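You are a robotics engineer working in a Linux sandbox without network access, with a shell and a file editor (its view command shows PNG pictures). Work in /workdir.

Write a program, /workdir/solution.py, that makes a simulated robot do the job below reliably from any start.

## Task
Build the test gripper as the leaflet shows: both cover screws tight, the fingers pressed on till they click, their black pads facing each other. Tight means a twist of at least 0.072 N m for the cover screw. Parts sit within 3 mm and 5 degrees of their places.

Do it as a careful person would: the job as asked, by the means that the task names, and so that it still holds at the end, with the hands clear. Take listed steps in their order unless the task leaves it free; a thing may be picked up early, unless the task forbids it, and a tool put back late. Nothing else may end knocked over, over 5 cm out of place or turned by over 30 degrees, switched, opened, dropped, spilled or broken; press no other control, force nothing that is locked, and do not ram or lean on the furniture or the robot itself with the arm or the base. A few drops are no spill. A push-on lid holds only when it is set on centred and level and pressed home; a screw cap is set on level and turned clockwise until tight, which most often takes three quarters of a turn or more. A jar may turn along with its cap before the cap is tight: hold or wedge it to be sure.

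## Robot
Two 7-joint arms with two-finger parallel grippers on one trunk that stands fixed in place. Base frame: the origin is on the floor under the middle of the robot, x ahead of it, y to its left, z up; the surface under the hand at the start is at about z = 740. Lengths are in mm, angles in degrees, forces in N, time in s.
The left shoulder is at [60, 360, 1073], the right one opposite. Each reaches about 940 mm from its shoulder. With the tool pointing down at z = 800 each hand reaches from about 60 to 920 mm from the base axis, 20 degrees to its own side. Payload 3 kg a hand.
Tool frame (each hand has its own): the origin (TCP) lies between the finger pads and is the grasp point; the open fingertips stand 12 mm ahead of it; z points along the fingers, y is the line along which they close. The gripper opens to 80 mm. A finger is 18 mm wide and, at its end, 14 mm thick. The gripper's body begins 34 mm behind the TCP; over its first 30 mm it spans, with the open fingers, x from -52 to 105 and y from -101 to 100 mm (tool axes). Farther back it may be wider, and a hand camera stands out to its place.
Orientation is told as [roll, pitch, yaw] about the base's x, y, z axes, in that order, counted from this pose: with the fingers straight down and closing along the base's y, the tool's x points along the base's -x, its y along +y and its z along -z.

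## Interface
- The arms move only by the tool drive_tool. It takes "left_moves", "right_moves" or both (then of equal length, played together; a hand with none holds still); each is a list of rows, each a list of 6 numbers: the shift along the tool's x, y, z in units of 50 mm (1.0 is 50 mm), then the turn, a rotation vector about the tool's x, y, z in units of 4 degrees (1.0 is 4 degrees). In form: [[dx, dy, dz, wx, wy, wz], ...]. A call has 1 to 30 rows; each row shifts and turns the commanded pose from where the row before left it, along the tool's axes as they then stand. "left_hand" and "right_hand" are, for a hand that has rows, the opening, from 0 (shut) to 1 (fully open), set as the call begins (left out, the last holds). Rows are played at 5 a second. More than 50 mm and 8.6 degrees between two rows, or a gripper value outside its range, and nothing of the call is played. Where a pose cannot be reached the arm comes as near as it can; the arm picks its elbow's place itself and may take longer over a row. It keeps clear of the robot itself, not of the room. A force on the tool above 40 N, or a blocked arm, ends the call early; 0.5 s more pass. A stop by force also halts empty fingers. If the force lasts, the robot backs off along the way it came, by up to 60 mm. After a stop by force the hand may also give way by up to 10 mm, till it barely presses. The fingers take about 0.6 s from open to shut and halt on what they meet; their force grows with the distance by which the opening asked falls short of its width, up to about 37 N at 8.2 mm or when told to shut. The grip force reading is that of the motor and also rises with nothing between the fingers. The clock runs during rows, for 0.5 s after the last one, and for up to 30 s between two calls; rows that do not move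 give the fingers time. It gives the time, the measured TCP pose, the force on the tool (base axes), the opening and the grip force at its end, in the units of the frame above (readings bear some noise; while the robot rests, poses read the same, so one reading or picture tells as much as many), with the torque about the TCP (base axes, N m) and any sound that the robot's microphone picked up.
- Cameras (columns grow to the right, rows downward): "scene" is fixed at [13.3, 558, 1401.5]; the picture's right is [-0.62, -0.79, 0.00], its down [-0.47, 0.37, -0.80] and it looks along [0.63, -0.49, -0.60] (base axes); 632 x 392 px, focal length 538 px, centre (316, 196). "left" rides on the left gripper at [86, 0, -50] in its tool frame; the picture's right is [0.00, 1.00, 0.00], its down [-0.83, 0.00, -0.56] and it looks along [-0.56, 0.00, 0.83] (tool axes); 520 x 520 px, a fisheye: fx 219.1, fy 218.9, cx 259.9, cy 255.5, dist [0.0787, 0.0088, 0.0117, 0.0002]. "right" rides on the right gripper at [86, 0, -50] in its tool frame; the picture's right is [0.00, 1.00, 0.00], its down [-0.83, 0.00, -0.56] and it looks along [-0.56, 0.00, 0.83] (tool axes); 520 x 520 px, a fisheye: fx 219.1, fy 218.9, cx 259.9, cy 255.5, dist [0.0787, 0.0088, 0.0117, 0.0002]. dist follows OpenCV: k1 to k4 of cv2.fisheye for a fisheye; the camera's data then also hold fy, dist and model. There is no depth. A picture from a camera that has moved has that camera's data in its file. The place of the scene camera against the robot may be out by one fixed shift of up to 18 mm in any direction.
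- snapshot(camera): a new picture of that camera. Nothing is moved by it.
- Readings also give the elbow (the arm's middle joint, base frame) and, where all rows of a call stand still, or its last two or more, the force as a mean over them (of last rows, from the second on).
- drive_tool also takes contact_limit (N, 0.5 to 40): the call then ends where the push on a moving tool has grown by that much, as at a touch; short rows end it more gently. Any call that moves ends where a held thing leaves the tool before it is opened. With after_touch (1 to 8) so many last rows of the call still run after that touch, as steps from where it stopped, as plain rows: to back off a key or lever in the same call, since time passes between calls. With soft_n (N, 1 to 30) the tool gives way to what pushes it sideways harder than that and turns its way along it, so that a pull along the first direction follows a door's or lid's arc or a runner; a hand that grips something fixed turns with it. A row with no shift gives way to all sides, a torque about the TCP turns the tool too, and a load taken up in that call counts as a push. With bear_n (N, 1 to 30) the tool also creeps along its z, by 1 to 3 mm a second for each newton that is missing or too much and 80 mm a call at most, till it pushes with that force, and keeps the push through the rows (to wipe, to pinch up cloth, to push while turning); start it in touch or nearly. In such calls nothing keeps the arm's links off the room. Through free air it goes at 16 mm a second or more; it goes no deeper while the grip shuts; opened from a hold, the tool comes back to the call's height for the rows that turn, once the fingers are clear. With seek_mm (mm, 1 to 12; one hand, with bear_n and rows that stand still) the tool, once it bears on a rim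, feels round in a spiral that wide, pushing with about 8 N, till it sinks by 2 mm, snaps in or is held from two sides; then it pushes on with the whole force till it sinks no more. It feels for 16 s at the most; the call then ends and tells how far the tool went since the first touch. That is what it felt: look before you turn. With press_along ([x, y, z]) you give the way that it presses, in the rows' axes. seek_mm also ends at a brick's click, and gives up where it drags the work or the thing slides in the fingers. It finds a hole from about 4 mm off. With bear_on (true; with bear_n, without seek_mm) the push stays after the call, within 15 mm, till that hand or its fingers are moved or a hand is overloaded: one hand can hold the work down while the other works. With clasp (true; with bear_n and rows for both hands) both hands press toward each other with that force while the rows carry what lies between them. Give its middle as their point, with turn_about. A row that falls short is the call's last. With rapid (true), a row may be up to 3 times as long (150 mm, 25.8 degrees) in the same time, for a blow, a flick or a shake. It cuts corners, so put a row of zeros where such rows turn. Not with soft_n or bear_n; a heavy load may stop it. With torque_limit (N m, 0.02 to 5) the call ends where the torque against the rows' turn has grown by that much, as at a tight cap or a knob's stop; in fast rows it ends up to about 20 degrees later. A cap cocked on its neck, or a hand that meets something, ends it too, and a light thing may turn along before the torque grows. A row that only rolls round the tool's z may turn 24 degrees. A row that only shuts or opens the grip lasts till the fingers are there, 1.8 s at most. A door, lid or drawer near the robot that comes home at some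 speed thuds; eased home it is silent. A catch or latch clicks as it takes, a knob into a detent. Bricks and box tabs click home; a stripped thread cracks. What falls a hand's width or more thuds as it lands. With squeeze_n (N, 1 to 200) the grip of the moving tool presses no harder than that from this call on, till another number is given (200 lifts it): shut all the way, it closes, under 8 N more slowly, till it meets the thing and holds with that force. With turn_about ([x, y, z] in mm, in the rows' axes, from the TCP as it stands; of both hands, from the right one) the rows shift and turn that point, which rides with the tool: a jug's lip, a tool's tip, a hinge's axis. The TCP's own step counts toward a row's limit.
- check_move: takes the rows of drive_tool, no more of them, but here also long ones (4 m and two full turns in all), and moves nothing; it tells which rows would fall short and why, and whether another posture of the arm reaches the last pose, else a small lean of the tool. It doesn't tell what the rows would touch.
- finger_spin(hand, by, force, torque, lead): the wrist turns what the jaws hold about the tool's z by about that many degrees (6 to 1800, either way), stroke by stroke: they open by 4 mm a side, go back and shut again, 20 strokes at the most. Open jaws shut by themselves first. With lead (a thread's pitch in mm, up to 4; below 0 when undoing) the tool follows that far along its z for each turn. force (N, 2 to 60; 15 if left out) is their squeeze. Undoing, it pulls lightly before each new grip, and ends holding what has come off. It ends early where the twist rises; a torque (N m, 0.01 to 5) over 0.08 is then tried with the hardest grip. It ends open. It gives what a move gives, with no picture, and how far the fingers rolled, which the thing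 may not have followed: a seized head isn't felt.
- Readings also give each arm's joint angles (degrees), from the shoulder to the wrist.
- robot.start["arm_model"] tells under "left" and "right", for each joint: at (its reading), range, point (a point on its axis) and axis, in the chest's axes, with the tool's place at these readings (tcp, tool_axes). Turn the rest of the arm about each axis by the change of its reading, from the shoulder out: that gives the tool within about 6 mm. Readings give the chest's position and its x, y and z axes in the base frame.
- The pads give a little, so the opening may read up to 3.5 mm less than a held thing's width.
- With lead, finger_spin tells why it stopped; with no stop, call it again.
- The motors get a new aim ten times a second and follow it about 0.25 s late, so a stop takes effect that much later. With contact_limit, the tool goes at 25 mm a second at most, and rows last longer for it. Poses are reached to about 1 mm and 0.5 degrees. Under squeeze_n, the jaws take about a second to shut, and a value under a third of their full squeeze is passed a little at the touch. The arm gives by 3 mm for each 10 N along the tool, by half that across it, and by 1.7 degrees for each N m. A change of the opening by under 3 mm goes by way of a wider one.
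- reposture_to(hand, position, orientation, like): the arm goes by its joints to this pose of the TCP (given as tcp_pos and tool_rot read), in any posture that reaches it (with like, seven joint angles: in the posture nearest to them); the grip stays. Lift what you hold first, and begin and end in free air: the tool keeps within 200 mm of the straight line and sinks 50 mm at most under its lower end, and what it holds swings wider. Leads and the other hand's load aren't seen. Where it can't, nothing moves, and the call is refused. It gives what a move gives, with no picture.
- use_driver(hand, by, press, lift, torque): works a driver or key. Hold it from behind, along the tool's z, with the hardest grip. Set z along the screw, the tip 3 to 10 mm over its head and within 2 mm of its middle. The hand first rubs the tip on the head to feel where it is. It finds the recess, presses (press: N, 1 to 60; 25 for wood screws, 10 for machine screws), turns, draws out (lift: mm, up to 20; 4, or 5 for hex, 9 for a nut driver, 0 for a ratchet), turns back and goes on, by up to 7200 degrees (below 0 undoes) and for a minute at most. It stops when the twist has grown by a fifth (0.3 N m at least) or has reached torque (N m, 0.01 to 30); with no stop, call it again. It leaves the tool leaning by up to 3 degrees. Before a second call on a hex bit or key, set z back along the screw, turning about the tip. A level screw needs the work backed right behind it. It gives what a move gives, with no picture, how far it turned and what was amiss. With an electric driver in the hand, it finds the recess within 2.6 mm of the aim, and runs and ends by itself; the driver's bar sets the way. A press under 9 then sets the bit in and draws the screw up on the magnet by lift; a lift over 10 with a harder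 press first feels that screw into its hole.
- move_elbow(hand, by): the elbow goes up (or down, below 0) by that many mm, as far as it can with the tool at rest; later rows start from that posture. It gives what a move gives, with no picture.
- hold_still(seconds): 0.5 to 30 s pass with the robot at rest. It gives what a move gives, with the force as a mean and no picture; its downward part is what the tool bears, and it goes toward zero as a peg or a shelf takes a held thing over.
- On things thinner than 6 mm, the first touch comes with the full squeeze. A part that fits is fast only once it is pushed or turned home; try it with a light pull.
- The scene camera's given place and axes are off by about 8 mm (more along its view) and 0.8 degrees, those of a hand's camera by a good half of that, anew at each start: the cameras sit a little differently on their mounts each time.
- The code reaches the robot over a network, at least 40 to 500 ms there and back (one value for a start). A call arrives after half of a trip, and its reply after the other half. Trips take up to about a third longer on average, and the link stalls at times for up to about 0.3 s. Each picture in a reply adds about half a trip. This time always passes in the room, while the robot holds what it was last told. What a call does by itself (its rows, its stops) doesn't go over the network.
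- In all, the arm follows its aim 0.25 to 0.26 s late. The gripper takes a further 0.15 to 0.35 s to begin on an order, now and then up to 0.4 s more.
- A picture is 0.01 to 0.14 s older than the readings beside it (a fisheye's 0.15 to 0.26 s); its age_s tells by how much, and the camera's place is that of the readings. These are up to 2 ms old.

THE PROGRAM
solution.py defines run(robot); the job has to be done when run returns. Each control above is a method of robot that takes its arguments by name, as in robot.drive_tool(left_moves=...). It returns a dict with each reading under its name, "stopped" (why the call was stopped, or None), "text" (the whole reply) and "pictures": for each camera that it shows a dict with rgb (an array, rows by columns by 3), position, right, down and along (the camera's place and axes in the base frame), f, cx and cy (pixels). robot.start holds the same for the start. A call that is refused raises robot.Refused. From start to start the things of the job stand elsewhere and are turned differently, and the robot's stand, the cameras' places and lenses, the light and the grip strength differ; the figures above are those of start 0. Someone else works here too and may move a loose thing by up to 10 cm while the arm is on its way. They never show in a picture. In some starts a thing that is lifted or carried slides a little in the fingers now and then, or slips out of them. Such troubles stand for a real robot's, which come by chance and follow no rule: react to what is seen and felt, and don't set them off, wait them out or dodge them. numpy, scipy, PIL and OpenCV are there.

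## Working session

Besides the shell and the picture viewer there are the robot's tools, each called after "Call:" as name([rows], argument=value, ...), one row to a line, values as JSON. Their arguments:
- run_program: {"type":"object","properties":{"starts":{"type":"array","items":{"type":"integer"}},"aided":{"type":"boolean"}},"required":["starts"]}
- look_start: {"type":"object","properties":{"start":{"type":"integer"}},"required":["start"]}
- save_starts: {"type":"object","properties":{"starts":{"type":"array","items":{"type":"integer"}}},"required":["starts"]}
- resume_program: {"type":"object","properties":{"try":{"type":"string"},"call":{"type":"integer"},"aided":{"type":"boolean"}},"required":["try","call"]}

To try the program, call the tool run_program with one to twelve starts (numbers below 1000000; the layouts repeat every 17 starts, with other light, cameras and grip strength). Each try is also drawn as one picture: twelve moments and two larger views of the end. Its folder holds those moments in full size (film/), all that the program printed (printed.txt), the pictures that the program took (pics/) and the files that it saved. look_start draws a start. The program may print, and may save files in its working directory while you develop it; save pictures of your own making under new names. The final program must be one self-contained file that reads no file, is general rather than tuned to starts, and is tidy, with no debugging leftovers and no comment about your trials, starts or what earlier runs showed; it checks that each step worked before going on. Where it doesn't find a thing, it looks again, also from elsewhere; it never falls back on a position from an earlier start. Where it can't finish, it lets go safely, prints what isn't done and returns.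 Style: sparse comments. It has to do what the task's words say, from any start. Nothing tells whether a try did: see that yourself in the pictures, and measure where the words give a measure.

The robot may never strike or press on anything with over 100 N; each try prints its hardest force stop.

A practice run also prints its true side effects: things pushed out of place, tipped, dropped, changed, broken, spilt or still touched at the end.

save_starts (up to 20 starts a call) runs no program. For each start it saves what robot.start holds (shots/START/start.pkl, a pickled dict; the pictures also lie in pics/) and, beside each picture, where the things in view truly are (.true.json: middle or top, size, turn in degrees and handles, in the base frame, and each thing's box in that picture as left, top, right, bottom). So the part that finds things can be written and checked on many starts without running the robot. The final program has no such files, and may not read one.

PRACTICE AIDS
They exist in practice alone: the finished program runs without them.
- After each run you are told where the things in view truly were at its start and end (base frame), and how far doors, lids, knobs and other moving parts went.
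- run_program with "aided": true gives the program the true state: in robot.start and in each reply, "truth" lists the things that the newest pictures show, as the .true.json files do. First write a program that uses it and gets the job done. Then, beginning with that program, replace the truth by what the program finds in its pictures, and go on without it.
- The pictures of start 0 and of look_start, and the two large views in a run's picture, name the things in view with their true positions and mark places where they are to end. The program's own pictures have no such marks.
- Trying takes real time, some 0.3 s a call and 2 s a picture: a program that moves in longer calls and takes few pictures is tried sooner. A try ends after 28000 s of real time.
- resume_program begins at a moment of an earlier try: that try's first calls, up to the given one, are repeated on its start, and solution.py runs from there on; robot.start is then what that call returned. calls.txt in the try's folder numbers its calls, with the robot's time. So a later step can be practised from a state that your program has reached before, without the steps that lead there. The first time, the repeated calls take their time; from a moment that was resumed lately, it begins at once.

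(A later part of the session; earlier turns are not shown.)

```bash
cd /workdir; cat src/e_bench.py src/f_crew.py
```

```text
# ---------------------------------------------------------------- what stands on the table

CLEAR, FAINT = 0.55, 0.3
RESTING, LOOSE = (6, 6, 0.5, 0.3, 0.3, 10), (6, 6, 3, 6, 6, 10)


def fit_large(views, kind, shape, places, yaws):
    """The best fit of a large flat-standing thing near any of the places."""
    offsets = grid(60, 60, 12).reshape(-1, 3)
    trials = [(pose(p, turn(Z, yaw)), offsets) for p in places for yaw in yaws]
    things = [Thing(kind, shape, T) for _, T in hunt(views, shape, trials, 5, 100)[:4]]
    for thing in things:
        refine(views, [thing], [10, 7, 5, 3], (30, 30, 3, 0.02, 0.02, 6))
    return max(things, key=lambda thing: match(views, thing))


def differ(kind, A, B):
    """Whether two poses of a part look different."""
    if np.linalg.norm(carry(A, kind.shape.middle) - carry(B, kind.shape.middle)) > 5:
        return True
    return min(apart(A @ pose(R=turn(Z, 360 * k / kind.spins)), B)[1] for k in range(kind.spins)) > 25


def any_side(name):
    """Directions all round a part, less those that its symmetry repeats."""
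    if name in TURNED:
        return [turn(Y, a) @ -Z for a in range(0, 91 if name == 'pinion' else 181, 13)]
    k = np.arange(200)
    z, a = (k + 0.5) / 100 - 1, k * np.pi * (3 - np.sqrt(5))
    sides = np.stack([np.sqrt(1 - z * z) * np.cos(a), np.sqrt(1 - z * z) * np.sin(a), z], 1)
    return sides[((sides[:, 0] > -0.1) | (KINDS[name].spins == 1)) & ((z < 0) | (name != 'cover'))]


class Relief:
    """The height of the ground round a spot with the parts on it, their edges drawn in a little."""
    STEP, INSET, SKY = 1.5, 1.2, 1e5

    def __init__(self, bench, parts, spot, half):
        cells = spot + grid(half, half, self.STEP)
        P = cells.reshape(-1, 3)
        P[:, 2] = bench.ground(P, -self.INSET)
        for part in parts:
            back = inverse(part.T)
            share = part.shape.crossing(carry(back, P), carry(back, spot + self.SKY * Z), -self.INSET)
            P[:, 2] += share * self.SKY + self.INSET * (share > 0)
        self.corner, self.height = P[0, :2], cells[..., 2]

    def __call__(self, P):
        index = np.clip(np.rint((P[..., :2] - self.corner) / self.STEP).astype(int), 0, len(self.height) - 1)
        return self.height[index[..., 0], index[..., 1]]


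class Bench:
    """The board, the leaflet and the parts found so far; built lists those that make up the work, the body first."""

    def __init__(self, views):
        from_hands = [v for v in views if v.camera.name in HANDS]
        for view in from_hands:
            aim_by_jaws(view)
        places = grid(130, 130, 130).reshape(-1, 3) + (600, -60, 750)
        self.board = fit_large(from_hands, 'board', BOARD, places, range(-108, -71, 3))
        places = carry(self.board.T, grid(130, 0, 130).reshape(-1, 3) + (0, 265, -BOARD_THICK))
        self.leaflet = fit_large(views, 'leaflet', LEAFLET, places, heading(self.board.T[:3, 0]) + np.arange(-16, 17, 4))
        self.parts, self.built, self.ruled_out, self.lost = [], [], [], set()

    @property
    def level(self):
        return self.board.T[2, 3]

    @property
    def scenery(self):
        return self.parts + [self.board]

    def loose(self, name):
        return [p for p in self.parts if p.kind == name and p not in self.built]

    def move_work(self, T):
        """Takes the work to stand, level, with its body at T."""
        body, *rest = self.built
        T = pose((*T[:2, 3], self.level + BODY_HEIGHT), turn(Z, heading(T[:3, 0])))
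        for part in rest:
            part.T = T @ inverse(body.T) @ part.T
        body.T = T

    def ground(self, P, margin=0.0):
        """The height of the table, the board or its fittings under the points."""
        height = np.full(P.shape[:-1], self.level - BOARD_THICK)
        Q = carry(inverse(self.board.T), P)[..., :2]
        for solid in BOARD_BOXES:
            height[((Q > solid[0, :2] - margin) & (Q < solid[-1, :2] + margin)).all(-1)] = solid[-1, 2] + self.level
        return height

    def off_leaflet(self, T, pieces):
        back = inverse(self.leaflet.T) @ T
        return min(LEAFLET_STAND.distance(carry(back @ p.T, p.shape.skin)).min() for p in pieces)

    def off_ground(self, T, pieces):
        points = [carry(T @ p.T, p.shape.skin) for p in pieces]
        return min((P[:, 2] - self.ground(P, 2.0)).min() for P in points)

    def off_parts(self, T, pieces, parts, enough=40.0):
        """The least distance from the pieces, which ride with a tool at T, to the parts."""
        least = enough
        for piece, part in itertools.product(pieces, parts):
            there = inverse(T @ piece.T) @ part.T
            if piece.shape.distance(carry(there, part.shape.middle)) < part.shape.radius + least:
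                least = min(least, piece.shape.distance(carry(there, part.shape.skin)).min())
        return least

    def in_sight(self, eye, thing):
        """The share of the thing that no other part hides."""
        P = carry(thing.T, thinned(thing.shape.skin, 40))
        hidden = np.zeros(len(P), bool)
        for other in self.scenery:
            if other is not thing:
                back = inverse(other.T)
                hidden |= other.shape.hides(carry(back, P), carry(back, eye), other.fringe)
        return 1 - hidden.mean()

    def tune(self, views):
        """Fits the board, the known parts and the cameras to the pictures, and takes each camera's grey."""
        cameras = list({v.camera.name: v.camera for v in views}.values())
        things = [self.board] + [p for p in self.parts if p.shape.radius > 60]
        slack = [(10, 10, 3, 0.01, 0.01, 2)] + [(3, 3, 2, 2, 2, 3)] * (len(things) - 1)
        refine(views, things, [6, 4, 3, 2], slack, self.parts, cameras)
        refine(views, [self.leaflet], [6, 4, 3], (10, 10, 3, 0.01, 0.01, 3))
        P = carry(self.board.T, grid(290, 140, 20).reshape(-1, 3))
        for camera in cameras:
            seen = [(v, v.project(P)) for v in views if v.camera is camera]
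            camera.grey = np.median(np.vstack([sample(v.rgb, uv[v.inside(uv)]) for v, uv in seen]), 0) + 6.0

    def seeds(self, views, kind, known):
        """Spots that look like the kind from all sides and that nothing known accounts for, likeliest first."""
        step, size = 4.0, np.clip(kind.shape.radius / 3.5, 6, 25)
        cells = carry(self.board.T, grid(440, 280, step))
        P = cells.reshape(-1, 3)
        P[:, 2] = self.ground(P) + min(kind.shape.radius / 2.5, 25) + 5
        total, weight = np.zeros(len(P)), np.zeros(len(P))
        for view in views:
            eye, uv = view.pose[:3, 3], view.project(P)
            near = np.flatnonzero(view.inside(uv, 6) & (np.linalg.norm(P - eye, axis=1) < 480))
            beyond, shown = P[near] + 60 * unit(P[near] - eye), np.ones(len(near), bool)
            for other in view.hands + self.parts + known:
                back = inverse(other.place(view))
                shown &= ~other.shape.hides(carry(back, beyond), carry(back, eye), 1.0 if other.hand else 4.0)
            near = near[shown]
            like = view.likeness(uv[near], kind.colour)
            if kind.colour == 'steel':
                like = like * sample(view.corners(), uv[near])
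            closeness = (250 / np.linalg.norm(P[near] - eye, axis=1)) ** 2
            total[near] += closeness * np.sqrt(like)
            weight[near] += closeness
        agreed = ((total / (weight + 0.4)) ** 2).reshape(cells.shape[:2])
        heat = ndimage.gaussian_filter(agreed, size / step) - ndimage.gaussian_filter(agreed, 3 * size / step)
        peaks = np.flatnonzero((heat == ndimage.maximum_filter(heat, int(4 * size / step) + 2)) & (heat > 0.01))
        return P[peaks[np.argsort(-heat.flat[peaks])]]

    def tilts(self, kind, spot, reach):
        """Level, and near a step in the ground also tipped down that step."""
        around = ring(kind.shape.radius * 0.8 + reach / 2, 0)
        downhill = -(around * self.ground(spot + around)[:, None]).sum(0)
        drops = (0.5, 1.1) if np.linalg.norm(downhill) > 1 else ()
        slopes = [np.degrees(np.arctan(drop * BOARD_THICK / kind.shape.radius)) for drop in drops]
        return [None] + [turn(unit(np.cross(Z, downhill)), slope) for slope in slopes]

    def trials(self, kind, spot, reach, relief, rests, tilt=None):
        """The ways in which a part could lie on those sides near the spot: level, or tilted and propped up."""
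        shape = kind.shape
        offsets = grid(reach, reach, np.clip(min(shape.radius, 2 * reach) / 10, 1.2, 4)).reshape(-1, 3)
        tried = offsets[:1 if np.ptp(relief.height) == 0 else None]
        support = np.vstack([thinned(shape.corners, 32), thinned(shape.skin, 100)])
        for rest in rests:
            for yaw in np.arange(0, 360 / kind.spins if abs(rest[2]) == 1 else 360, np.clip(400 / shape.radius, 4, 15)):
                R = (np.eye(3) if tilt is None else tilt) @ turn(Z, yaw) @ swing(unit(np.array(rest)), -Z)
                T = pose(spot - R @ kind.mark, R)
                feet, middle = carry(T, support), carry(T, shape.middle)
                lifts = relief(feet + tried[:, None]) - feet[:, 2]
                lift = lifts.max(1)
                if tilt is None:
                    bearing = lifts > lift[:, None] - 1
                    overhang = np.linalg.norm(bearing @ (feet - middle)[:, :2], axis=1) / bearing.sum(1)
                    lift = np.where(overhang < 0.4 * shape.radius, lift, relief(middle + tried) - feet[:, 2].min())
                yield T, offsets + lift[:, None] * Z

    def in_place(self, name, spot):
        """The ways in which a part could sit in one of its places near the spot, or a screw lean there."""
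        places = [body.T @ T for body in self.built[:1] for T in PLACES.get(name, ())]
        leans = [np.eye(3)] + [turn(axis, 16) for axis in ring(1, 0, n=8) if name == 'screw']
        offsets = grid(12 if name in SLIDING else 1.5, 1.5, 1.5).reshape(-1, 1, 3) + np.arange(-4.5, 5, 1.5)[:, None] * Z
        return [(T @ pose(R=R), offsets.reshape(-1, 3) @ T[:3, :3].T) for T in places for R in leans
                if np.linalg.norm((carry(T, KINDS[name].mark) - spot)[:2]) < 30]

    def rate(self, views, thing, others):
        """How well the part's edges and its colour agree with the pictures, and a screw's glints."""
        P = carry(thing.T, thing.shape.middle + 0.8 * (thinned(thing.shape.skin, 80) - thing.shape.middle))
        tint = np.mean([v.likeness(v.project(P), KINDS[thing.kind].colour).mean() for v in views])
        glints = np.mean([sample(v.corners(), v.project(P)).mean() for v in views]) if thing.kind == 'screw' else 1.0
        return match(views, thing, others) * min(1.0, 0.4 + 1.5 * tint) * min(1.0, glints / 0.85) ** 2

    def guesses(self, name, spot, reach, relief, known):
        """Groups of trials, likeliest first: each with its slack, its doubt, and the rating that makes it needless."""
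        kind = KINDS[name]
        yield self.in_place(name, spot), LOOSE, 0.0, 1.0
        for unusual, rests in enumerate((kind.rests[:1], kind.rests[1:])):
            for tilt in self.tilts(kind, spot, reach):
                slack, doubt = (RESTING, 0.0) if tilt is None else (LOOSE, 0.04)
                yield self.trials(kind, spot, reach, relief, rests, tilt), slack, doubt + 0.02 * unusual, CLEAR if unusual else 1.0
        if name in self.lost:
            yield [(known.T, grid(4, 4, 2).reshape(-1, 3))] if known else [], LOOSE, 0.07, 1.0
            yield self.trials(kind, spot, reach, relief, any_side(name), np.eye(3)), LOOSE, 0.07, 1.35 * kind.sure

    def locate(self, views, name, spot, reach, known=None):
        """The part that best explains what the pictures show near the spot, and how well it does."""
        kind = KINDS[name]
        parts = [p for p in self.parts if p is not known]
        others, relief = parts + [self.board], Relief(self, parts, spot, reach + 1.6 * kind.shape.radius)
        best = (0.0, None)
        for k, (trials, slack, doubt, enough) in enumerate(self.guesses(name, spot, reach, relief, known)):
            if best[0] > enough:
                continue
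            tried, solid = [], [p for p in parts if k or p.kind == name]
            for _, T in hunt(views, kind.shape, trials, 2):
                if len(tried) == (7 if name == 'screw' or doubt > 0.06 else 3):
                    break
                if all(differ(kind, T, other) for other in tried):
                    tried.append(T)
                    thing = Thing(name, kind.shape, T)
                    refine(views, [thing], SPANS, slack, others)
                    if name in TURNED and abs(thing.T[2, 2]) < 0.99:
                        thing.T = thing.T @ pose(R=turn(Z, heading(thing.T[2])))
                    rating = self.rate(views, thing, others) - doubt
                    if rating > best[0] and self.off_parts(np.eye(4), [thing], solid) > -2:
                        best = (rating, thing)
        return best

    def discover(self, views, thorough=False):
        """Adds the missing parts that the pictures show."""
        known = [self.leaflet] + [Thing('board', shape, self.board.T) for shape in (FITTED, LABEL) if not thorough]
        for name, kind in KINDS.items():
            missing = kind.count - sum(p.kind == name for p in self.parts)
            found = []
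            spots = [spot for spot in (self.seeds(views, kind, known) if missing else ())
                     if all(p.kind != name or np.linalg.norm((p.middle - spot)[:2]) > 10 for p in self.ruled_out)]
            for spot in spots[:4 * missing]:
                clear = [thing for rating, thing in found if rating > CLEAR - 0.1]
                if len(clear) < missing and all(np.linalg.norm(carry(t.T, kind.mark) - spot) > kind.reach for t in clear):
                    found.append(self.locate(self.best_views(views, spot), name, spot, kind.reach))
            for rating, thing in sorted(found, key=lambda item: -item[0]):
                if missing and rating > min(FAINT, kind.sure) and self.off_parts(np.eye(4), [thing], self.parts) > -2:
                    self.parts.append(thing)
                    missing -= 1
            if name == 'screwdriver' and not self.built:
                self.tune(views)

    def best_views(self, views, spot):
        def handicap(view):
            eye = view.pose[:3, 3]
            P = spot + ring(8, 4, n=6)
            hidden = ~view.inside(view.project(P), 12)
            for other in view.hands + self.scenery:
                back = inverse(other.place(view))
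                hidden |= other.shape.hides(carry(back, P), carry(back, eye))
            return np.linalg.norm(eye - spot) + 400 * hidden.mean()
        return sorted(views, key=handicap)[:3]


# ---------------------------------------------------------------- getting about and looking

# Each survey: where along and across the board the cameras aim, their heading, elevations and height.
SURVEYS = [((270, 90), (-70, 130), 0, (64, 56), 200), ((290, 170, 55), (-170, 210), 0, (80, 70), 165),
           ((290, 170, 55), (-90, 130), 70, (58, 66), 150), ((330, 200, 65), (-170, 0, 200), -60, (70, 60), 160)]


class Crew(Rig):
    """The two arms at the bench: one works while the other stands aside."""

    def __init__(self, robot):
        super().__init__(robot)
        self.bench = Bench([self.view(name, picture) for name, picture in robot.start['pictures'].items()])

    def pieces(self, arm):
        return hand_parts(arm.name, 80) + ([arm.held] if arm.held else [])

    def raised(self, arm, T, extra=0.0):
        """T, or as far above it as brings the hand and its load over everything on the bench."""
        tops = [self.bench.level + 66] + [carry(p.T, p.shape.corners)[:, 2].max() for p in self.bench.parts]
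        lowest = min(carry(T @ p.T, p.shape.corners)[:, 2].min() for p in self.pieces(arm))
        return shifted(T, Z * max(0, max(tops) + 14 + extra - lowest))

    def route(self, arm, B):
        """A way to B: the rise, and the rest."""
        bench, pieces, step = self.bench, self.pieces(arm), 30.0 if arm.held else 48.0
        for extra in (0, 40, 80, 130, 190):
            A1, B1 = self.raised(arm, arm.aim, extra), self.raised(arm, B, extra)
            stops = [A1] + [self.raised(arm, T) for T in arm.sweep(A1, B1, step)]
            allowed = min(15, bench.off_leaflet(A1, pieces) - 1, bench.off_leaflet(B1, pieces) - 1)
            if all(bench.off_leaflet(T, pieces) > allowed for T in stops):
                rise = line(arm.aim, A1, step, 8.4) if A1[2, 3] > arm.aim[2, 3] + 1 else []
                across = [T for P, Q in zip(stops, stops[1:]) for T in line(P, Q, 48.0, 8.4)]
                return rise, across + [B1] + line(B1, B, 25.0, 8.4)
        raise Trouble('there is no free way past the leaflet')

    def travel(self, arm, T, gap=None):
        rise, rest = self.route(arm, T)
        if not (arm.play(rise) and arm.play(rest, gap)):
            raise Trouble(f'the {arm.name} arm did not get there: {self.state["stopped"] or "out of reach"}')

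    def park(self, arm):
        home = pose((400, 450 * np.sign(arm.model.shoulder[1]), self.bench.level + 290), DOWN)
        if apart(arm.aim, home)[0] > 20:
            self.travel(arm, home, None if arm.held else 80)

    def untangle(self, arm):
        """Parks the arm, with its elbow up again."""
        self.park(arm)
        angles = np.degrees(arm.model.solve([arm.pose])[0][0])
        if np.abs(arm.read('joint angles') - angles).max() > 40:
            self.call('reposture_to', hand=arm.name, position=arm.read('tcp_pos').tolist(),
                      orientation=arm.read('tool_rot').tolist(), like=angles.tolist())
            arm.aim = arm.pose

    def take_turn(self, name):
        for other in self.arms.values():
            if other.name != name:
                self.park(other)
        return self.arms[name]

    def nearer(self, point):
        """The arm that stands best for the point, with the other one out of its way."""
        return self.take_turn(min(HANDS, key=lambda n: np.linalg.norm(point - self.arms[n].model.shoulder)
                                  + 0.1 * np.linalg.norm(point - self.arms[n].aim[:3, 3])))

    def free(self, arm, poses, margin=15.0):
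        """Those of the poses, in their order, at which the open hand can stand."""
        bench, pieces = self.bench, self.pieces(arm)
        for T, spare in zip(poses, arm.model.solve(poses)[1]):
            if spare > 6 and min(bench.off_leaflet(T, pieces), bench.off_ground(T, pieces),
                                 bench.off_parts(T, pieces, bench.parts)) > margin:
                yield T

    def watch(self, arm, thing, count=2, distance=175.0):
        """Pictures of the thing from several sides."""
        target, mount = thing.middle, self.cameras[arm.name].mount
        poses = [self.watching(arm.name, target, distance + back, yaw, elevation)
                 for yaw in range(-180, 180, 30) for elevation, back in ((56, 0), (42, 30), (70, 0), (56, 70), (30, 100))]
        eyes = np.array([(T @ mount)[:3, 3] for T in poses])
        merit = np.array([2 * self.bench.in_sight(eye, thing) - angle(T[:3, 2], -Z) / 150
                          - np.linalg.norm(eye - target) / 250 for T, eye in zip(poses, eyes)])
        views, fresh = [], np.full(len(poses), 1.0)
        for _ in range(count):
            turning = np.array([abs(arm.model.wrist(T) - arm.model.wrist(arm.aim)) for T in poses])
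            order = np.argsort(turning / 500 - merit - fresh)
            T = next(self.free(arm, [poses[k] for k in order]), None)
            if T is None:
                raise Trouble(f'the {arm.name} camera cannot get near the {thing.kind}')
            self.travel(arm, T, 80)
            views += self.look(arm.name)
            fresh = np.minimum(fresh, [angle(eye - target, views[-1].pose[:3, 3] - target) / 70 for eye in eyes])
        return views

    def survey(self, alongs, acrosses, yaw, elevations, height):
        """Pictures of the whole board and the table round it."""
        views = []
        for name in sorted(HANDS, key=lambda n: abs(self.arms[n].aim[1, 3])):
            arm = self.take_turn(name)
            side = -np.sign(arm.model.shoulder[1])
            for row, across in enumerate(acrosses):
                for along in alongs[::(-1) ** row]:
                    spot = carry(self.bench.board.T, (side * along, across, 0))
                    toward = unit((arm.model.shoulder - spot) * (1, 1, 0))
                    poses = [self.watching(name, spot + toward * back, height / np.sin(np.radians(e)), side * yaw, e)
                             for back in range(0, 260, 20) for e in elevations]
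                    for T in itertools.islice(self.free(arm, poses, 25), 1):
                        self.travel(arm, T, 80)
                        views += self.look(name)
        return views
```

```bash
cd /workdir; cat src/b_shapes.py src/c_vision.py
```

```text
# ---------------------------------------------------------------- the kit, in mm

def rectangle(x0, x1, y0, y1, z):
    return np.array([(x0, y0, z), (x1, y0, z), (x1, y1, z), (x0, y1, z)], float)


SCREW_X, POST_X, POCKET, BODY_HEIGHT = 57.0, 35.0, 12.0, 46.0

# Body: the origin is the middle of its top face, x its long way.
BODY = Shape(
    [box(-66, 66, -27, 27, -36, -POCKET), box(-66, -46, -27, 27, -POCKET, 0), box(46, 66, -27, 27, -POCKET, 0),
     box(-46, 46, 21.6, 27, -POCKET, 0), box(-46, 46, -27, -21.6, -POCKET, 0),
     box(-49.5, 49.5, -41.5, 41.5, -BODY_HEIGHT, -37), box(-30, 30, -20, 20, -37, -36)],
    [(ring(2.5, 0, s * SCREW_X, 0, 10), Z) for s in (-1, 1)], step=3.0)

# Cover: the origin is the middle of its underside.
COVER = Shape(
    [box(-66, 66, s * 8, s * 27, 0, 6) for s in (-1, 1)] + [box(s * 43.5, s * 66, -8, 8, 0, 6) for s in (-1, 1)]
    + [box(-18.5, 18.5, -8, 8, 0, 6)],
    [(ring(r, 6, s * SCREW_X, s * y, 10), Z) for s in (-1, 1) for r, y in ((2.75, 0), (2.2, 18))], step=3.0)

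# Rack: the origin is under its post, x runs along its toothed arm.
RACK = Shape(
    [box(-9, 9, -21, 21, 0, 11), box(9, 48, 10, 21, 0, 11),
     np.vstack([box(-5, 5, -7, 7, 11, 32), rectangle(-4, 4, -6, 6, 34)])], step=1.5)

# Finger: the origin is under its socket, x points the way its pad faces.
FINGER = Shape(
    [box(-9.5, 9.5, -11.2, 11.2, 0, 24),
     np.vstack([rectangle(-9.5, 9.5, -9.5, 9.5, 24), rectangle(1.6, 9.5, -9.5, 9.5, 66)]),
     box(9.5, 12, -8.5, 8.5, 40, 64)], step=1.5)

PINION = Shape([lathe([(10.6, 0), (10.6, 11)], n=20)], [(ring(3.15, 11, n=40), Z), (ring(3.15, 0, n=40), -Z)], step=2.0)

# Screw: the origin is its tip.
SCREW = Shape([lathe([(2.3, 0), (2.3, 14)], n=16), lathe([(4.5, 14), (4.5, 16.5), (3.5, 18)], n=16)],
              [(ring(2.1, 18, n=12), Z)], step=1.0)

# Screwdriver: the origin is its tip, z runs up its handle.
DRIVER = Shape(
    [lathe([(0.5, 0), (2.85, 4), (2.85, 101)], n=12), lathe([(8, 101), (12.2, 104), (13.3, 110), (12.5, 125.7)], n=16),
     lathe([(12.3, 125.7), (15.4, 142), (16.2, 160), (16.5, 193), (15, 199.5), (10.5, 203), (5, 204)], n=16)],
    [(np.array([a, b]), unit((a + b) * (1, 1, 0))) for loop in (ring(2.95, 13.5, n=6), ring(16.6, 187.7, n=16))
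     for a, b in zip(loop, np.roll(loop, 1, 0))], step=4.0)

# rests: the sides on which a part can lie, the usual one first. spins: how often it repeats about its z.
# mark: the point of it that stands out in its colour, and reach: how far from there that may seem to be.
# sure: how well close pictures must bear it out.
Kind = namedtuple('Kind', 'shape count colour rests spins mark reach sure')
KINDS = {
    'body': Kind(BODY, 1, 'dark', [-Z], 2, (0, 0, -15), 48, 0.45),
    'cover': Kind(COVER, 1, 'red', [-Z], 2, (0, 0, 3), 32, 0.45),
    'screwdriver': Kind(DRIVER, 1, 'yellow', [(-1, 0, -0.05)], 1, (0, 0, 113), 16, 0.28),
    'finger': Kind(FINGER, 2, 'orange', [-Z, -X, Y, -Y, (1, 0, -0.06), (-1, 0, 0.26)], 1, (0, 0, 16), 21, 0.42),
    'pinion': Kind(PINION, 1, 'yellow', [-Z, -X], 24, (0, 0, 6), 10, 0.45),
    'rack': Kind(RACK, 2, 'steel', [-Z, -X, (0, 0.84, 0.55), Y, -Y, (0.46, 0, 0.89)], 1, (12, 4, 8), 30, 0.42),
    'screw': Kind(SCREW, 2, 'steel', [-Z, (-1, 0, -0.15), Z], 24, (0, 0, 11), 9, 0.25),
}
TURNED, SLIDING = ('screwdriver', 'pinion', 'screw'), ('rack', 'finger')

# Each part's places in the body's frame; a screw's is where it drops in, before it is turned.
HALVES = [pose(R=turn(Z, yaw)) for yaw in (0, 180)]
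PLACES = {'pinion': [pose((0, 0, -POCKET))], 'rack': [half @ pose((-POST_X, 0, -POCKET)) for half in HALVES],
          'cover': [pose()], 'screw': [half @ pose((SCREW_X, 0, -3)) for half in HALVES],
          'finger': [half @ pose((-POST_X, 0, 7)) for half in HALVES]}

# Board: the origin is the middle of its top. It bears a strip and the cover's two supports.
BOARD_THICK = 10.0
FITTINGS = [box(155, 239, 7, 32, 0, 8), box(162, 170, 60, 130, 0, 8), box(230, 238, 60, 130, 0, 8)]
BOARD_BOXES = [box(-309.3, 309.3, -159.3, 159.3, -BOARD_THICK, 0)] + FITTINGS
LABEL = Shape([box(-296, -184, -151, -135, -1, 0)], step=50.0)
BOARD, FITTED = Shape(BOARD_BOXES, [(rectangle(-296, -184, -151, -135, 0), Z)], step=8.0), Shape(FITTINGS, step=8.0)

# Leaflet: the origin is the middle of its foot, it leans back along y.
LEAFLET = Shape([np.vstack([rectangle(-210, 210, 0, 0.6, 0), rectangle(-210, 210, 139.4, 140, 262)])], step=10.0)
LEAFLET_STAND = Shape([np.vstack([rectangle(-210, 210, 0, 200, -20), LEAFLET.corners])], step=100.0)

# The robot's own hand, in its tool frame. A jaw's origin is on its pad.
JAW = Shape([box(-8.7, 8.7, 0.3, 14.7, -6.3, 11), box(-10.5, 10.5, 12, 25.5, -34, -22),
             np.vstack([rectangle(-9, 9, 8, 15, -6), rectangle(-10.5, 10.5, 15, 25.5, -22)])], step=20.0)
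BROW = Shape([box(-21, 21, -101, 101, -60, -34)], step=40.0)
PALM = Shape([np.vstack([rectangle(-21, 21, -101, 101, -34), box(-32, 32, -104, 104, -110, -60)]),
              box(-53, -30, -50, 50, -82, -44), box(66, 106, -15, 15, -70, -31), box(30, 70, -6, 6, -90, -50),
              lathe([(50, -100), (62, -150), (62, -290)], n=10)], step=20.0)

# The lines of the open jaws that the hand's own camera sees clearly.
JAW_LINES = [((7.8, 41, 9.7), (7.8, 48.5, 9.7)), ((-8.5, 41, -6.3), (-8.5, 48.5, -6.3)),
             ((8.8, 49.45, -5), (8.8, 49.45, 8.5)), ((8.45, 54.6, -4), (8.45, 54.6, 8.5)),
             ((8, 48.75, -6), (-7, 48.75, -6)), ((8.85, 56.35, -8.1), (10.05, 63.85, -20.1)),
             ((10.35, 65.3, -24), (10.35, 65.3, -32))]
OPEN_JAWS = Shape([box(-1, 1, -1, 1, -200, -199)],
                  [(np.array(ends) * (1, s, 1), X) for ends in JAW_LINES for s in (-1, 1)], step=2.0)


# ---------------------------------------------------------------- pictures

HUES = {'red': 10, 'orange': 53, 'yellow': 76}
SPANS = (6, 5, 4, 3, 2)


class Camera:
    """A camera's nominal mount, and how far it really sits from that."""

    def __init__(self, name, mount):
        self.name, self.mount = name, mount
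        self.error, self.grey = np.zeros(6), np.full(3, 130.0)


class View:
    def __init__(self, picture, camera, tools, gaps):
        self.camera, self.tools, self.gaps = camera, tools, gaps
        self.rgb = picture['rgb']
        self.told = tools.get(camera.name, np.eye(4)) @ camera.mount
        self.focal = np.array([picture['f'], picture.get('fy', picture['f'])])
        self.centre = np.array([picture['cx'], picture['cy']])
        self.fisheye = picture['dist'] if picture.get('model') == 'fisheye' else None
        self.hands = [p for name in HANDS for p in hand_parts(name, gaps[name], BROW if name == camera.name else PALM)]
        self.slopes, self.maps = None, {}

    @property
    def pose(self):
        return nudged(self.told, self.camera.error)

    def bend(self, t):
        k, s = self.fisheye, t * t
        return t * (1 + s * (k[0] + s * (k[1] + s * (k[2] + s * k[3]))))

    def pixels(self, C):
        """Pixels of points given in the camera's own axes."""
        if self.fisheye is None:
            return C[..., :2] / np.maximum(C[..., 2:], 1e-3) * self.focal + self.centre
        r = np.linalg.norm(C[..., :2], axis=-1, keepdims=True) + 1e-9
        return self.bend(np.minimum(np.arctan2(r, C[..., 2:]), 1.6)) * C[..., :2] / r * self.focal + self.centre

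    def project(self, P):
        return self.pixels(carry(inverse(self.pose), P))

    def rays(self, uv):
        """Directions through pixels, in the camera's own axes."""
        xy = (np.asarray(uv, float) - self.centre) / self.focal
        r = np.linalg.norm(xy, axis=-1, keepdims=True) + 1e-12
        if self.fisheye is None:
            t = np.arctan(r)
        else:
            table = np.linspace(0, 1.6, 1601)
            t = np.interp(r, self.bend(table), table)
        return np.concatenate([np.sin(t) * xy / r, np.cos(t)], -1)

    def inside(self, uv, margin=3):
        h, w = self.rgb.shape[:2]
        ok = (uv > margin).all(-1) & (uv < np.array([w, h]) - 1 - margin).all(-1)
        if self.fisheye is not None:
            ok &= np.linalg.norm(uv - self.centre, axis=-1) < 255 - margin
        return ok

    def gradients(self):
        if self.slopes is None:
            image = cv2.GaussianBlur(self.rgb.astype(np.float32), (0, 0), 0.6)
            light = cv2.GaussianBlur(image.mean(2), (0, 0), 4)[..., None]
            self.slopes = [cv2.Scharr(image, -1, i, 1 - i) / 32 * np.sqrt(140 / (light + 20)) for i in (1, 0)]
        return self.slopes

    def sharpness(self, uv, normals):
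        """Strength of an edge across the normals, less that along them."""
        gx, gy = (sample(g, uv) for g in self.gradients())
        nx, ny = normals[..., :1], normals[..., 1:]
        return np.linalg.norm(gx * nx + gy * ny, axis=-1), np.linalg.norm(gy * nx - gx * ny, axis=-1)

    def tensor(self):
        gx, gy = self.gradients()
        return (gx * gx).sum(2), (gx * gy).sum(2), (gy * gy).sum(2)

    def corners(self):
        if 'corners' not in self.maps:
            xx, xy, yy = (cv2.GaussianBlur(t, (0, 0), 2.0) for t in self.tensor())
            least = np.maximum((xx + yy) / 2 - np.hypot((xx - yy) / 2, xy) - 0.05 * (xx + yy), 0)
            self.maps['corners'] = least / (least + 8)
        return self.maps['corners']

    def likeness(self, uv, colour):
        """How much the pixels look like the colour, judged against the grey of the board."""
        shade = np.log((sample(self.rgb, uv) + 6.0) / self.camera.grey)
        a, b = shade[..., 0] - shade[..., 1], shade[..., 1] - shade[..., 2]
        if colour in HUES:
            off = np.abs(np.degrees(np.arctan2(b, a)) - HUES[colour])
            return np.clip(np.hypot(a, b) * 4 - 1, 0, 1) * np.clip((15 - off) / 6, 0, 1)
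        plain = np.clip((0.3 - np.hypot(a, b)) * 7, 0, 1)
        return plain * np.clip(-0.8 - 2.5 * shade.mean(-1), 0, 1) if colour == 'dark' else plain

    def evidence(self, span):
        """For each pixel and each of eight directions, how clear an edge lies within span pixels."""
        if span not in self.maps:
            xx, xy, yy = self.tensor()
            power, way = xx + yy, 0.5 * np.arctan2(2 * xy, xx - yy)
            clarity = power / (power + 25) * power / (cv2.dilate(power, np.ones((3, 3))) + 1e-6)
            clarity *= self.inside(np.indices(power.shape)[::-1].transpose(1, 2, 0), 4)
            disc = cv2.getStructuringElement(cv2.MORPH_ELLIPSE, (2 * span - 1,) * 2)
            layers = np.stack([cv2.dilate(clarity * np.cos(way - k * np.pi / 8) ** 8, disc) for k in range(8)], -1)
            layers = cv2.GaussianBlur(layers, (0, 0), 0.3 + span / 2.5)
            self.maps[span] = (layers - 0.5 * layers.mean(-1, keepdims=True)).astype(np.float16)
        return self.maps[span]


def sample(image, uv):
    flat = np.asarray(uv, np.float32).reshape(-1, 2)
    n = len(flat)
    padded = np.zeros((n // 1024 + 1, 1024, 2), np.float32)
    padded.reshape(-1, 2)[:n] = flat
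    values = cv2.remap(image, padded, None, cv2.INTER_LINEAR)
    return values.reshape((-1,) + image.shape[2:])[:n].reshape(uv.shape[:-1] + image.shape[2:])


class Thing:
    def __init__(self, kind, shape, T, hand=None):
        self.kind, self.shape, self.T, self.hand = kind, shape, T, hand

    @property
    def middle(self):
        return carry(self.T, self.shape.middle)

    @property
    def pivot(self):
        """The point about which it is likeliest to have turned: its middle, or the pads while it is held."""
        return inverse(self.T)[:3, 3] if self.hand else self.shape.middle

    @property
    def fringe(self):
        return {'jaw': 0.8, 'palm': 0.8, 'board': -1.0}.get(self.kind, -0.3)

    def place(self, view):
        """Its pose in the base frame when the picture was taken; T is in the tool frame while a hand holds it."""
        return view.tools[self.hand] @ self.T if self.hand else self.T


def hand_parts(name, gap, palm=PALM):
    jaws = [Thing('jaw', JAW, pose((0, s * gap / 2, 0), turn(Z, 90 - 90 * s)), name) for s in (1, -1)]
    return jaws + [Thing('palm', palm, pose(), name)]


def outline(view, thing, others=()):
    """The thing's edge points that the view shows: their indices, pixels and normals in the picture."""
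    camera = view.pose
    T = inverse(camera) @ thing.place(view)
    shown = thing.shape.seen_from(inverse(T)[:3, 3])
    P = thing.shape.points[shown]
    uv = view.pixels(carry(T, P))
    keep = view.inside(uv)
    for other in [] if thing.shape is OPEN_JAWS else view.hands + list(others):
        if other is not thing and keep.any():
            back = inverse(other.place(view))
            keep &= ~other.shape.hides(carry(back @ thing.place(view), P), carry(back, camera[:3, 3]), other.fringe)
    shown, uv = shown[keep], uv[keep]
    way = unit(view.pixels(carry(T, P[keep] + 0.1 * thing.shape.tangents[shown])) - uv)
    return shown, uv, way[:, ::-1] * (1, -1)


def find_edges(view, uv, normals, span):
    """Offsets along the normals to the likeliest edges within span pixels, and how clear these are."""
    step = 0.5 if span < 8 else 1.0
    offsets = np.arange(-span - step, span + 1.5 * step, step)
    across, along = view.sharpness(uv[:, None] + offsets[:, None] * normals[:, None], normals[:, None])
    mid = across[:, 1:-1]
    peak = (mid > across[:, :-2]) & (mid >= across[:, 2:]) & (mid > 1.5 * along[:, 1:-1])
    merit = peak * mid / (mid + 12) * np.exp(-(offsets[1:-1] / span) ** 2)
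    k = merit.argmax(1)
    a, b, c = (across[np.arange(len(uv)), k + i] for i in range(3))
    found = merit.max(1) > 0
    shift = np.where(found, 0.5 * (a - c) / np.minimum(a - 2 * b + c, -1e-6), 0)
    return offsets[k + 1] + step * shift, found * b ** 2 / (b ** 2 + 25)


def constraints(view, thing, others, span):
    """Edge points of the model, and the planes through the camera in which the picture puts them."""
    shown, uv, normals = outline(view, thing, others)
    if len(shown) < 4:
        return None
    offsets, clarity = find_edges(view, uv, normals, span)
    at = uv + offsets[:, None] * normals
    planes = unit(np.cross(view.rays(at), view.rays(at + normals[:, ::-1] * (1, -1))))
    return thing.shape.points[shown], planes, clarity


def refine(views, things, spans, slack, others=(), cameras=()):
    """Fits the things' poses to the views, and the mounts of the given cameras with them.

    slack is how far a pose may plausibly move: three lengths and three angles, in its parent's axes.
    """
    pairs = list(itertools.product(views, range(len(things))))
    slack = np.broadcast_to(slack, (len(things), 6))
    for camera in cameras:
        if camera.name in HANDS:
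            pairs += [(v, len(things)) for v in views if v.camera is camera and v.gaps[camera.name] > 79]
            things = things + [Thing('jaws', OPEN_JAWS, np.eye(4), camera.name)]
            slack = np.vstack([slack, np.full(6, 1e-3)])
    firsts, pivots = [t.T for t in things], [t.pivot for t in things]
    stiffness = 1 / (slack * np.r_[1, 1, 1, [np.pi / 180] * 3]) ** 2
    n = 6 * (len(things) + len(cameras))
    for span in spans:
        seen = [(v, k, constraints(v, things[k], others, span)) for v, k in pairs]
        for _ in range(2):
            H, g = np.zeros((n, n)), np.zeros(n)
            for view, k, found in seen:
                if found is None:
                    continue
                thing, (P, planes, clarity) = things[k], found
                T = inverse(view.pose) @ thing.place(view)
                C = carry(T, P)
                scale = view.focal[0] / np.linalg.norm(C, axis=1, keepdims=True)
                residual = (C * planes * scale).sum(1)
                R = thing.T[:3, :3]
                across = planes @ T[:3, :3] @ R.T
                J = np.c_[across, np.cross((P - pivots[k]) @ R.T, across)]
                index = 6 * k + np.arange(6)
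                if view.camera in cameras:
                    J = np.c_[J, -planes, -np.cross(C, planes)]
                    index = np.r_[index, 6 * (len(things) + cameras.index(view.camera)) + np.arange(6)]
                J = J * scale
                weight = clarity / (1 + (residual / max(0.6, span / 3)) ** 2) ** 2 / max(1, span / 3) ** 2
                H[np.ix_(index, index)] += J.T @ (J * weight[:, None])
                g[index] += J.T @ (residual * weight)
            drift = [np.r_[carry(t.T, p) - carry(f, p), rotvec(t.T[:3, :3] @ f[:3, :3].T)]
                     for t, f, p in zip(things, firsts, pivots)] + [c.error for c in cameras]
            prior = np.concatenate(list(stiffness) + [1 / np.r_[3, 3, 7, [0.008] * 3] ** 2] * len(cameras))
            steps = -np.linalg.solve(H + np.diag(prior), g + prior * np.concatenate(drift)).reshape(-1, 6)
            for thing, pivot, d in zip(things, pivots, steps):
                R = Rotation.from_rotvec(d[3:]).as_matrix() @ thing.T[:3, :3]
                thing.T = pose(carry(thing.T, pivot) + d[:3] - R @ pivot, R)
            for camera, d in zip(cameras, steps[len(things):]):
                camera.error = camera.error + d


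def match(views, thing, others=()):
    """The share of the thing's visible edges that the views bear out."""
    hits = []
    for view in views:
        shown, uv, normals = outline(view, thing, others)
        if len(shown) >= 4:
            offsets, clarity = find_edges(view, uv, normals, 2)
            hits.append(clarity * np.exp(-(offsets / 1.3) ** 2))
    return float(np.concatenate(hits).mean()) if hits else 0.0


def hunt(views, shape, trials, span, most=60):
    """Tries each pose at each of its offsets; gives the best place of each pose with its score, best first."""
    found = []
    for T, offsets in trials:
        total, count = np.zeros(len(offsets)), 0
        for view in views:
            back = inverse(view.pose)
            shown = thinned(shape.seen_from(inverse(back @ T)[:3, 3]), most)
            P = shape.points[shown]
            C = carry(back @ T, P)
            way = view.pixels(carry(back @ T, P + 0.1 * shape.tangents[shown])) - view.pixels(C)
            layer = np.rint(np.arctan2(-way[:, 0], way[:, 1]) * 8 / np.pi).astype(int) % 8
            uv = np.rint(view.pixels((C + (offsets @ back[:3, :3].T)[:, None]).astype(np.float32))).astype(int)
            u, v = (np.clip(uv[..., i], 0, view.rgb.shape[1 - i] - 1) for i in (0, 1))
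            total += view.evidence(span)[v, u, layer].sum(1, dtype=float)
            count += len(shown)
        found.append((total.max() / max(count, 1), shifted(T, offsets[total.argmax()])))
    return sorted(found, key=lambda item: -item[0])


def follow(views, thing, slack, others, trials):
    """Fits the thing anew, from where it was and from the best of the trials; tells how well it fits."""
    others = [other for other in others if other is not thing]
    fits = []
    for T in [thing.T] + [T for _, T in hunt(views, thing.shape, trials, 2)[:3]]:
        seen = Thing(thing.kind, thing.shape, T)
        refine(views, [seen], SPANS, slack, others)
        fits.append((match(views, seen, others) - 0.04 * bool(fits), seen.T))
    rating, thing.T = max(fits, key=lambda fit: fit[0])
    return rating


def aim_by_jaws(view):
    """Finds roughly where a hand's camera sits from how it sees the open jaws."""
    tool, axes = view.tools[view.camera.name], view.told[:3, :3]
    offsets = (grid(9, 9, 1.5)[:, :, None] + np.arange(-16, 17, 2)[:, None] * Z).reshape(-1, 3)
    seen = hunt([view], OPEN_JAWS, [(tool, offsets @ axes.T)], 2, 120)[0][1]
    view.camera.error[:3] = (tool - seen)[:3, 3] @ axes
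```

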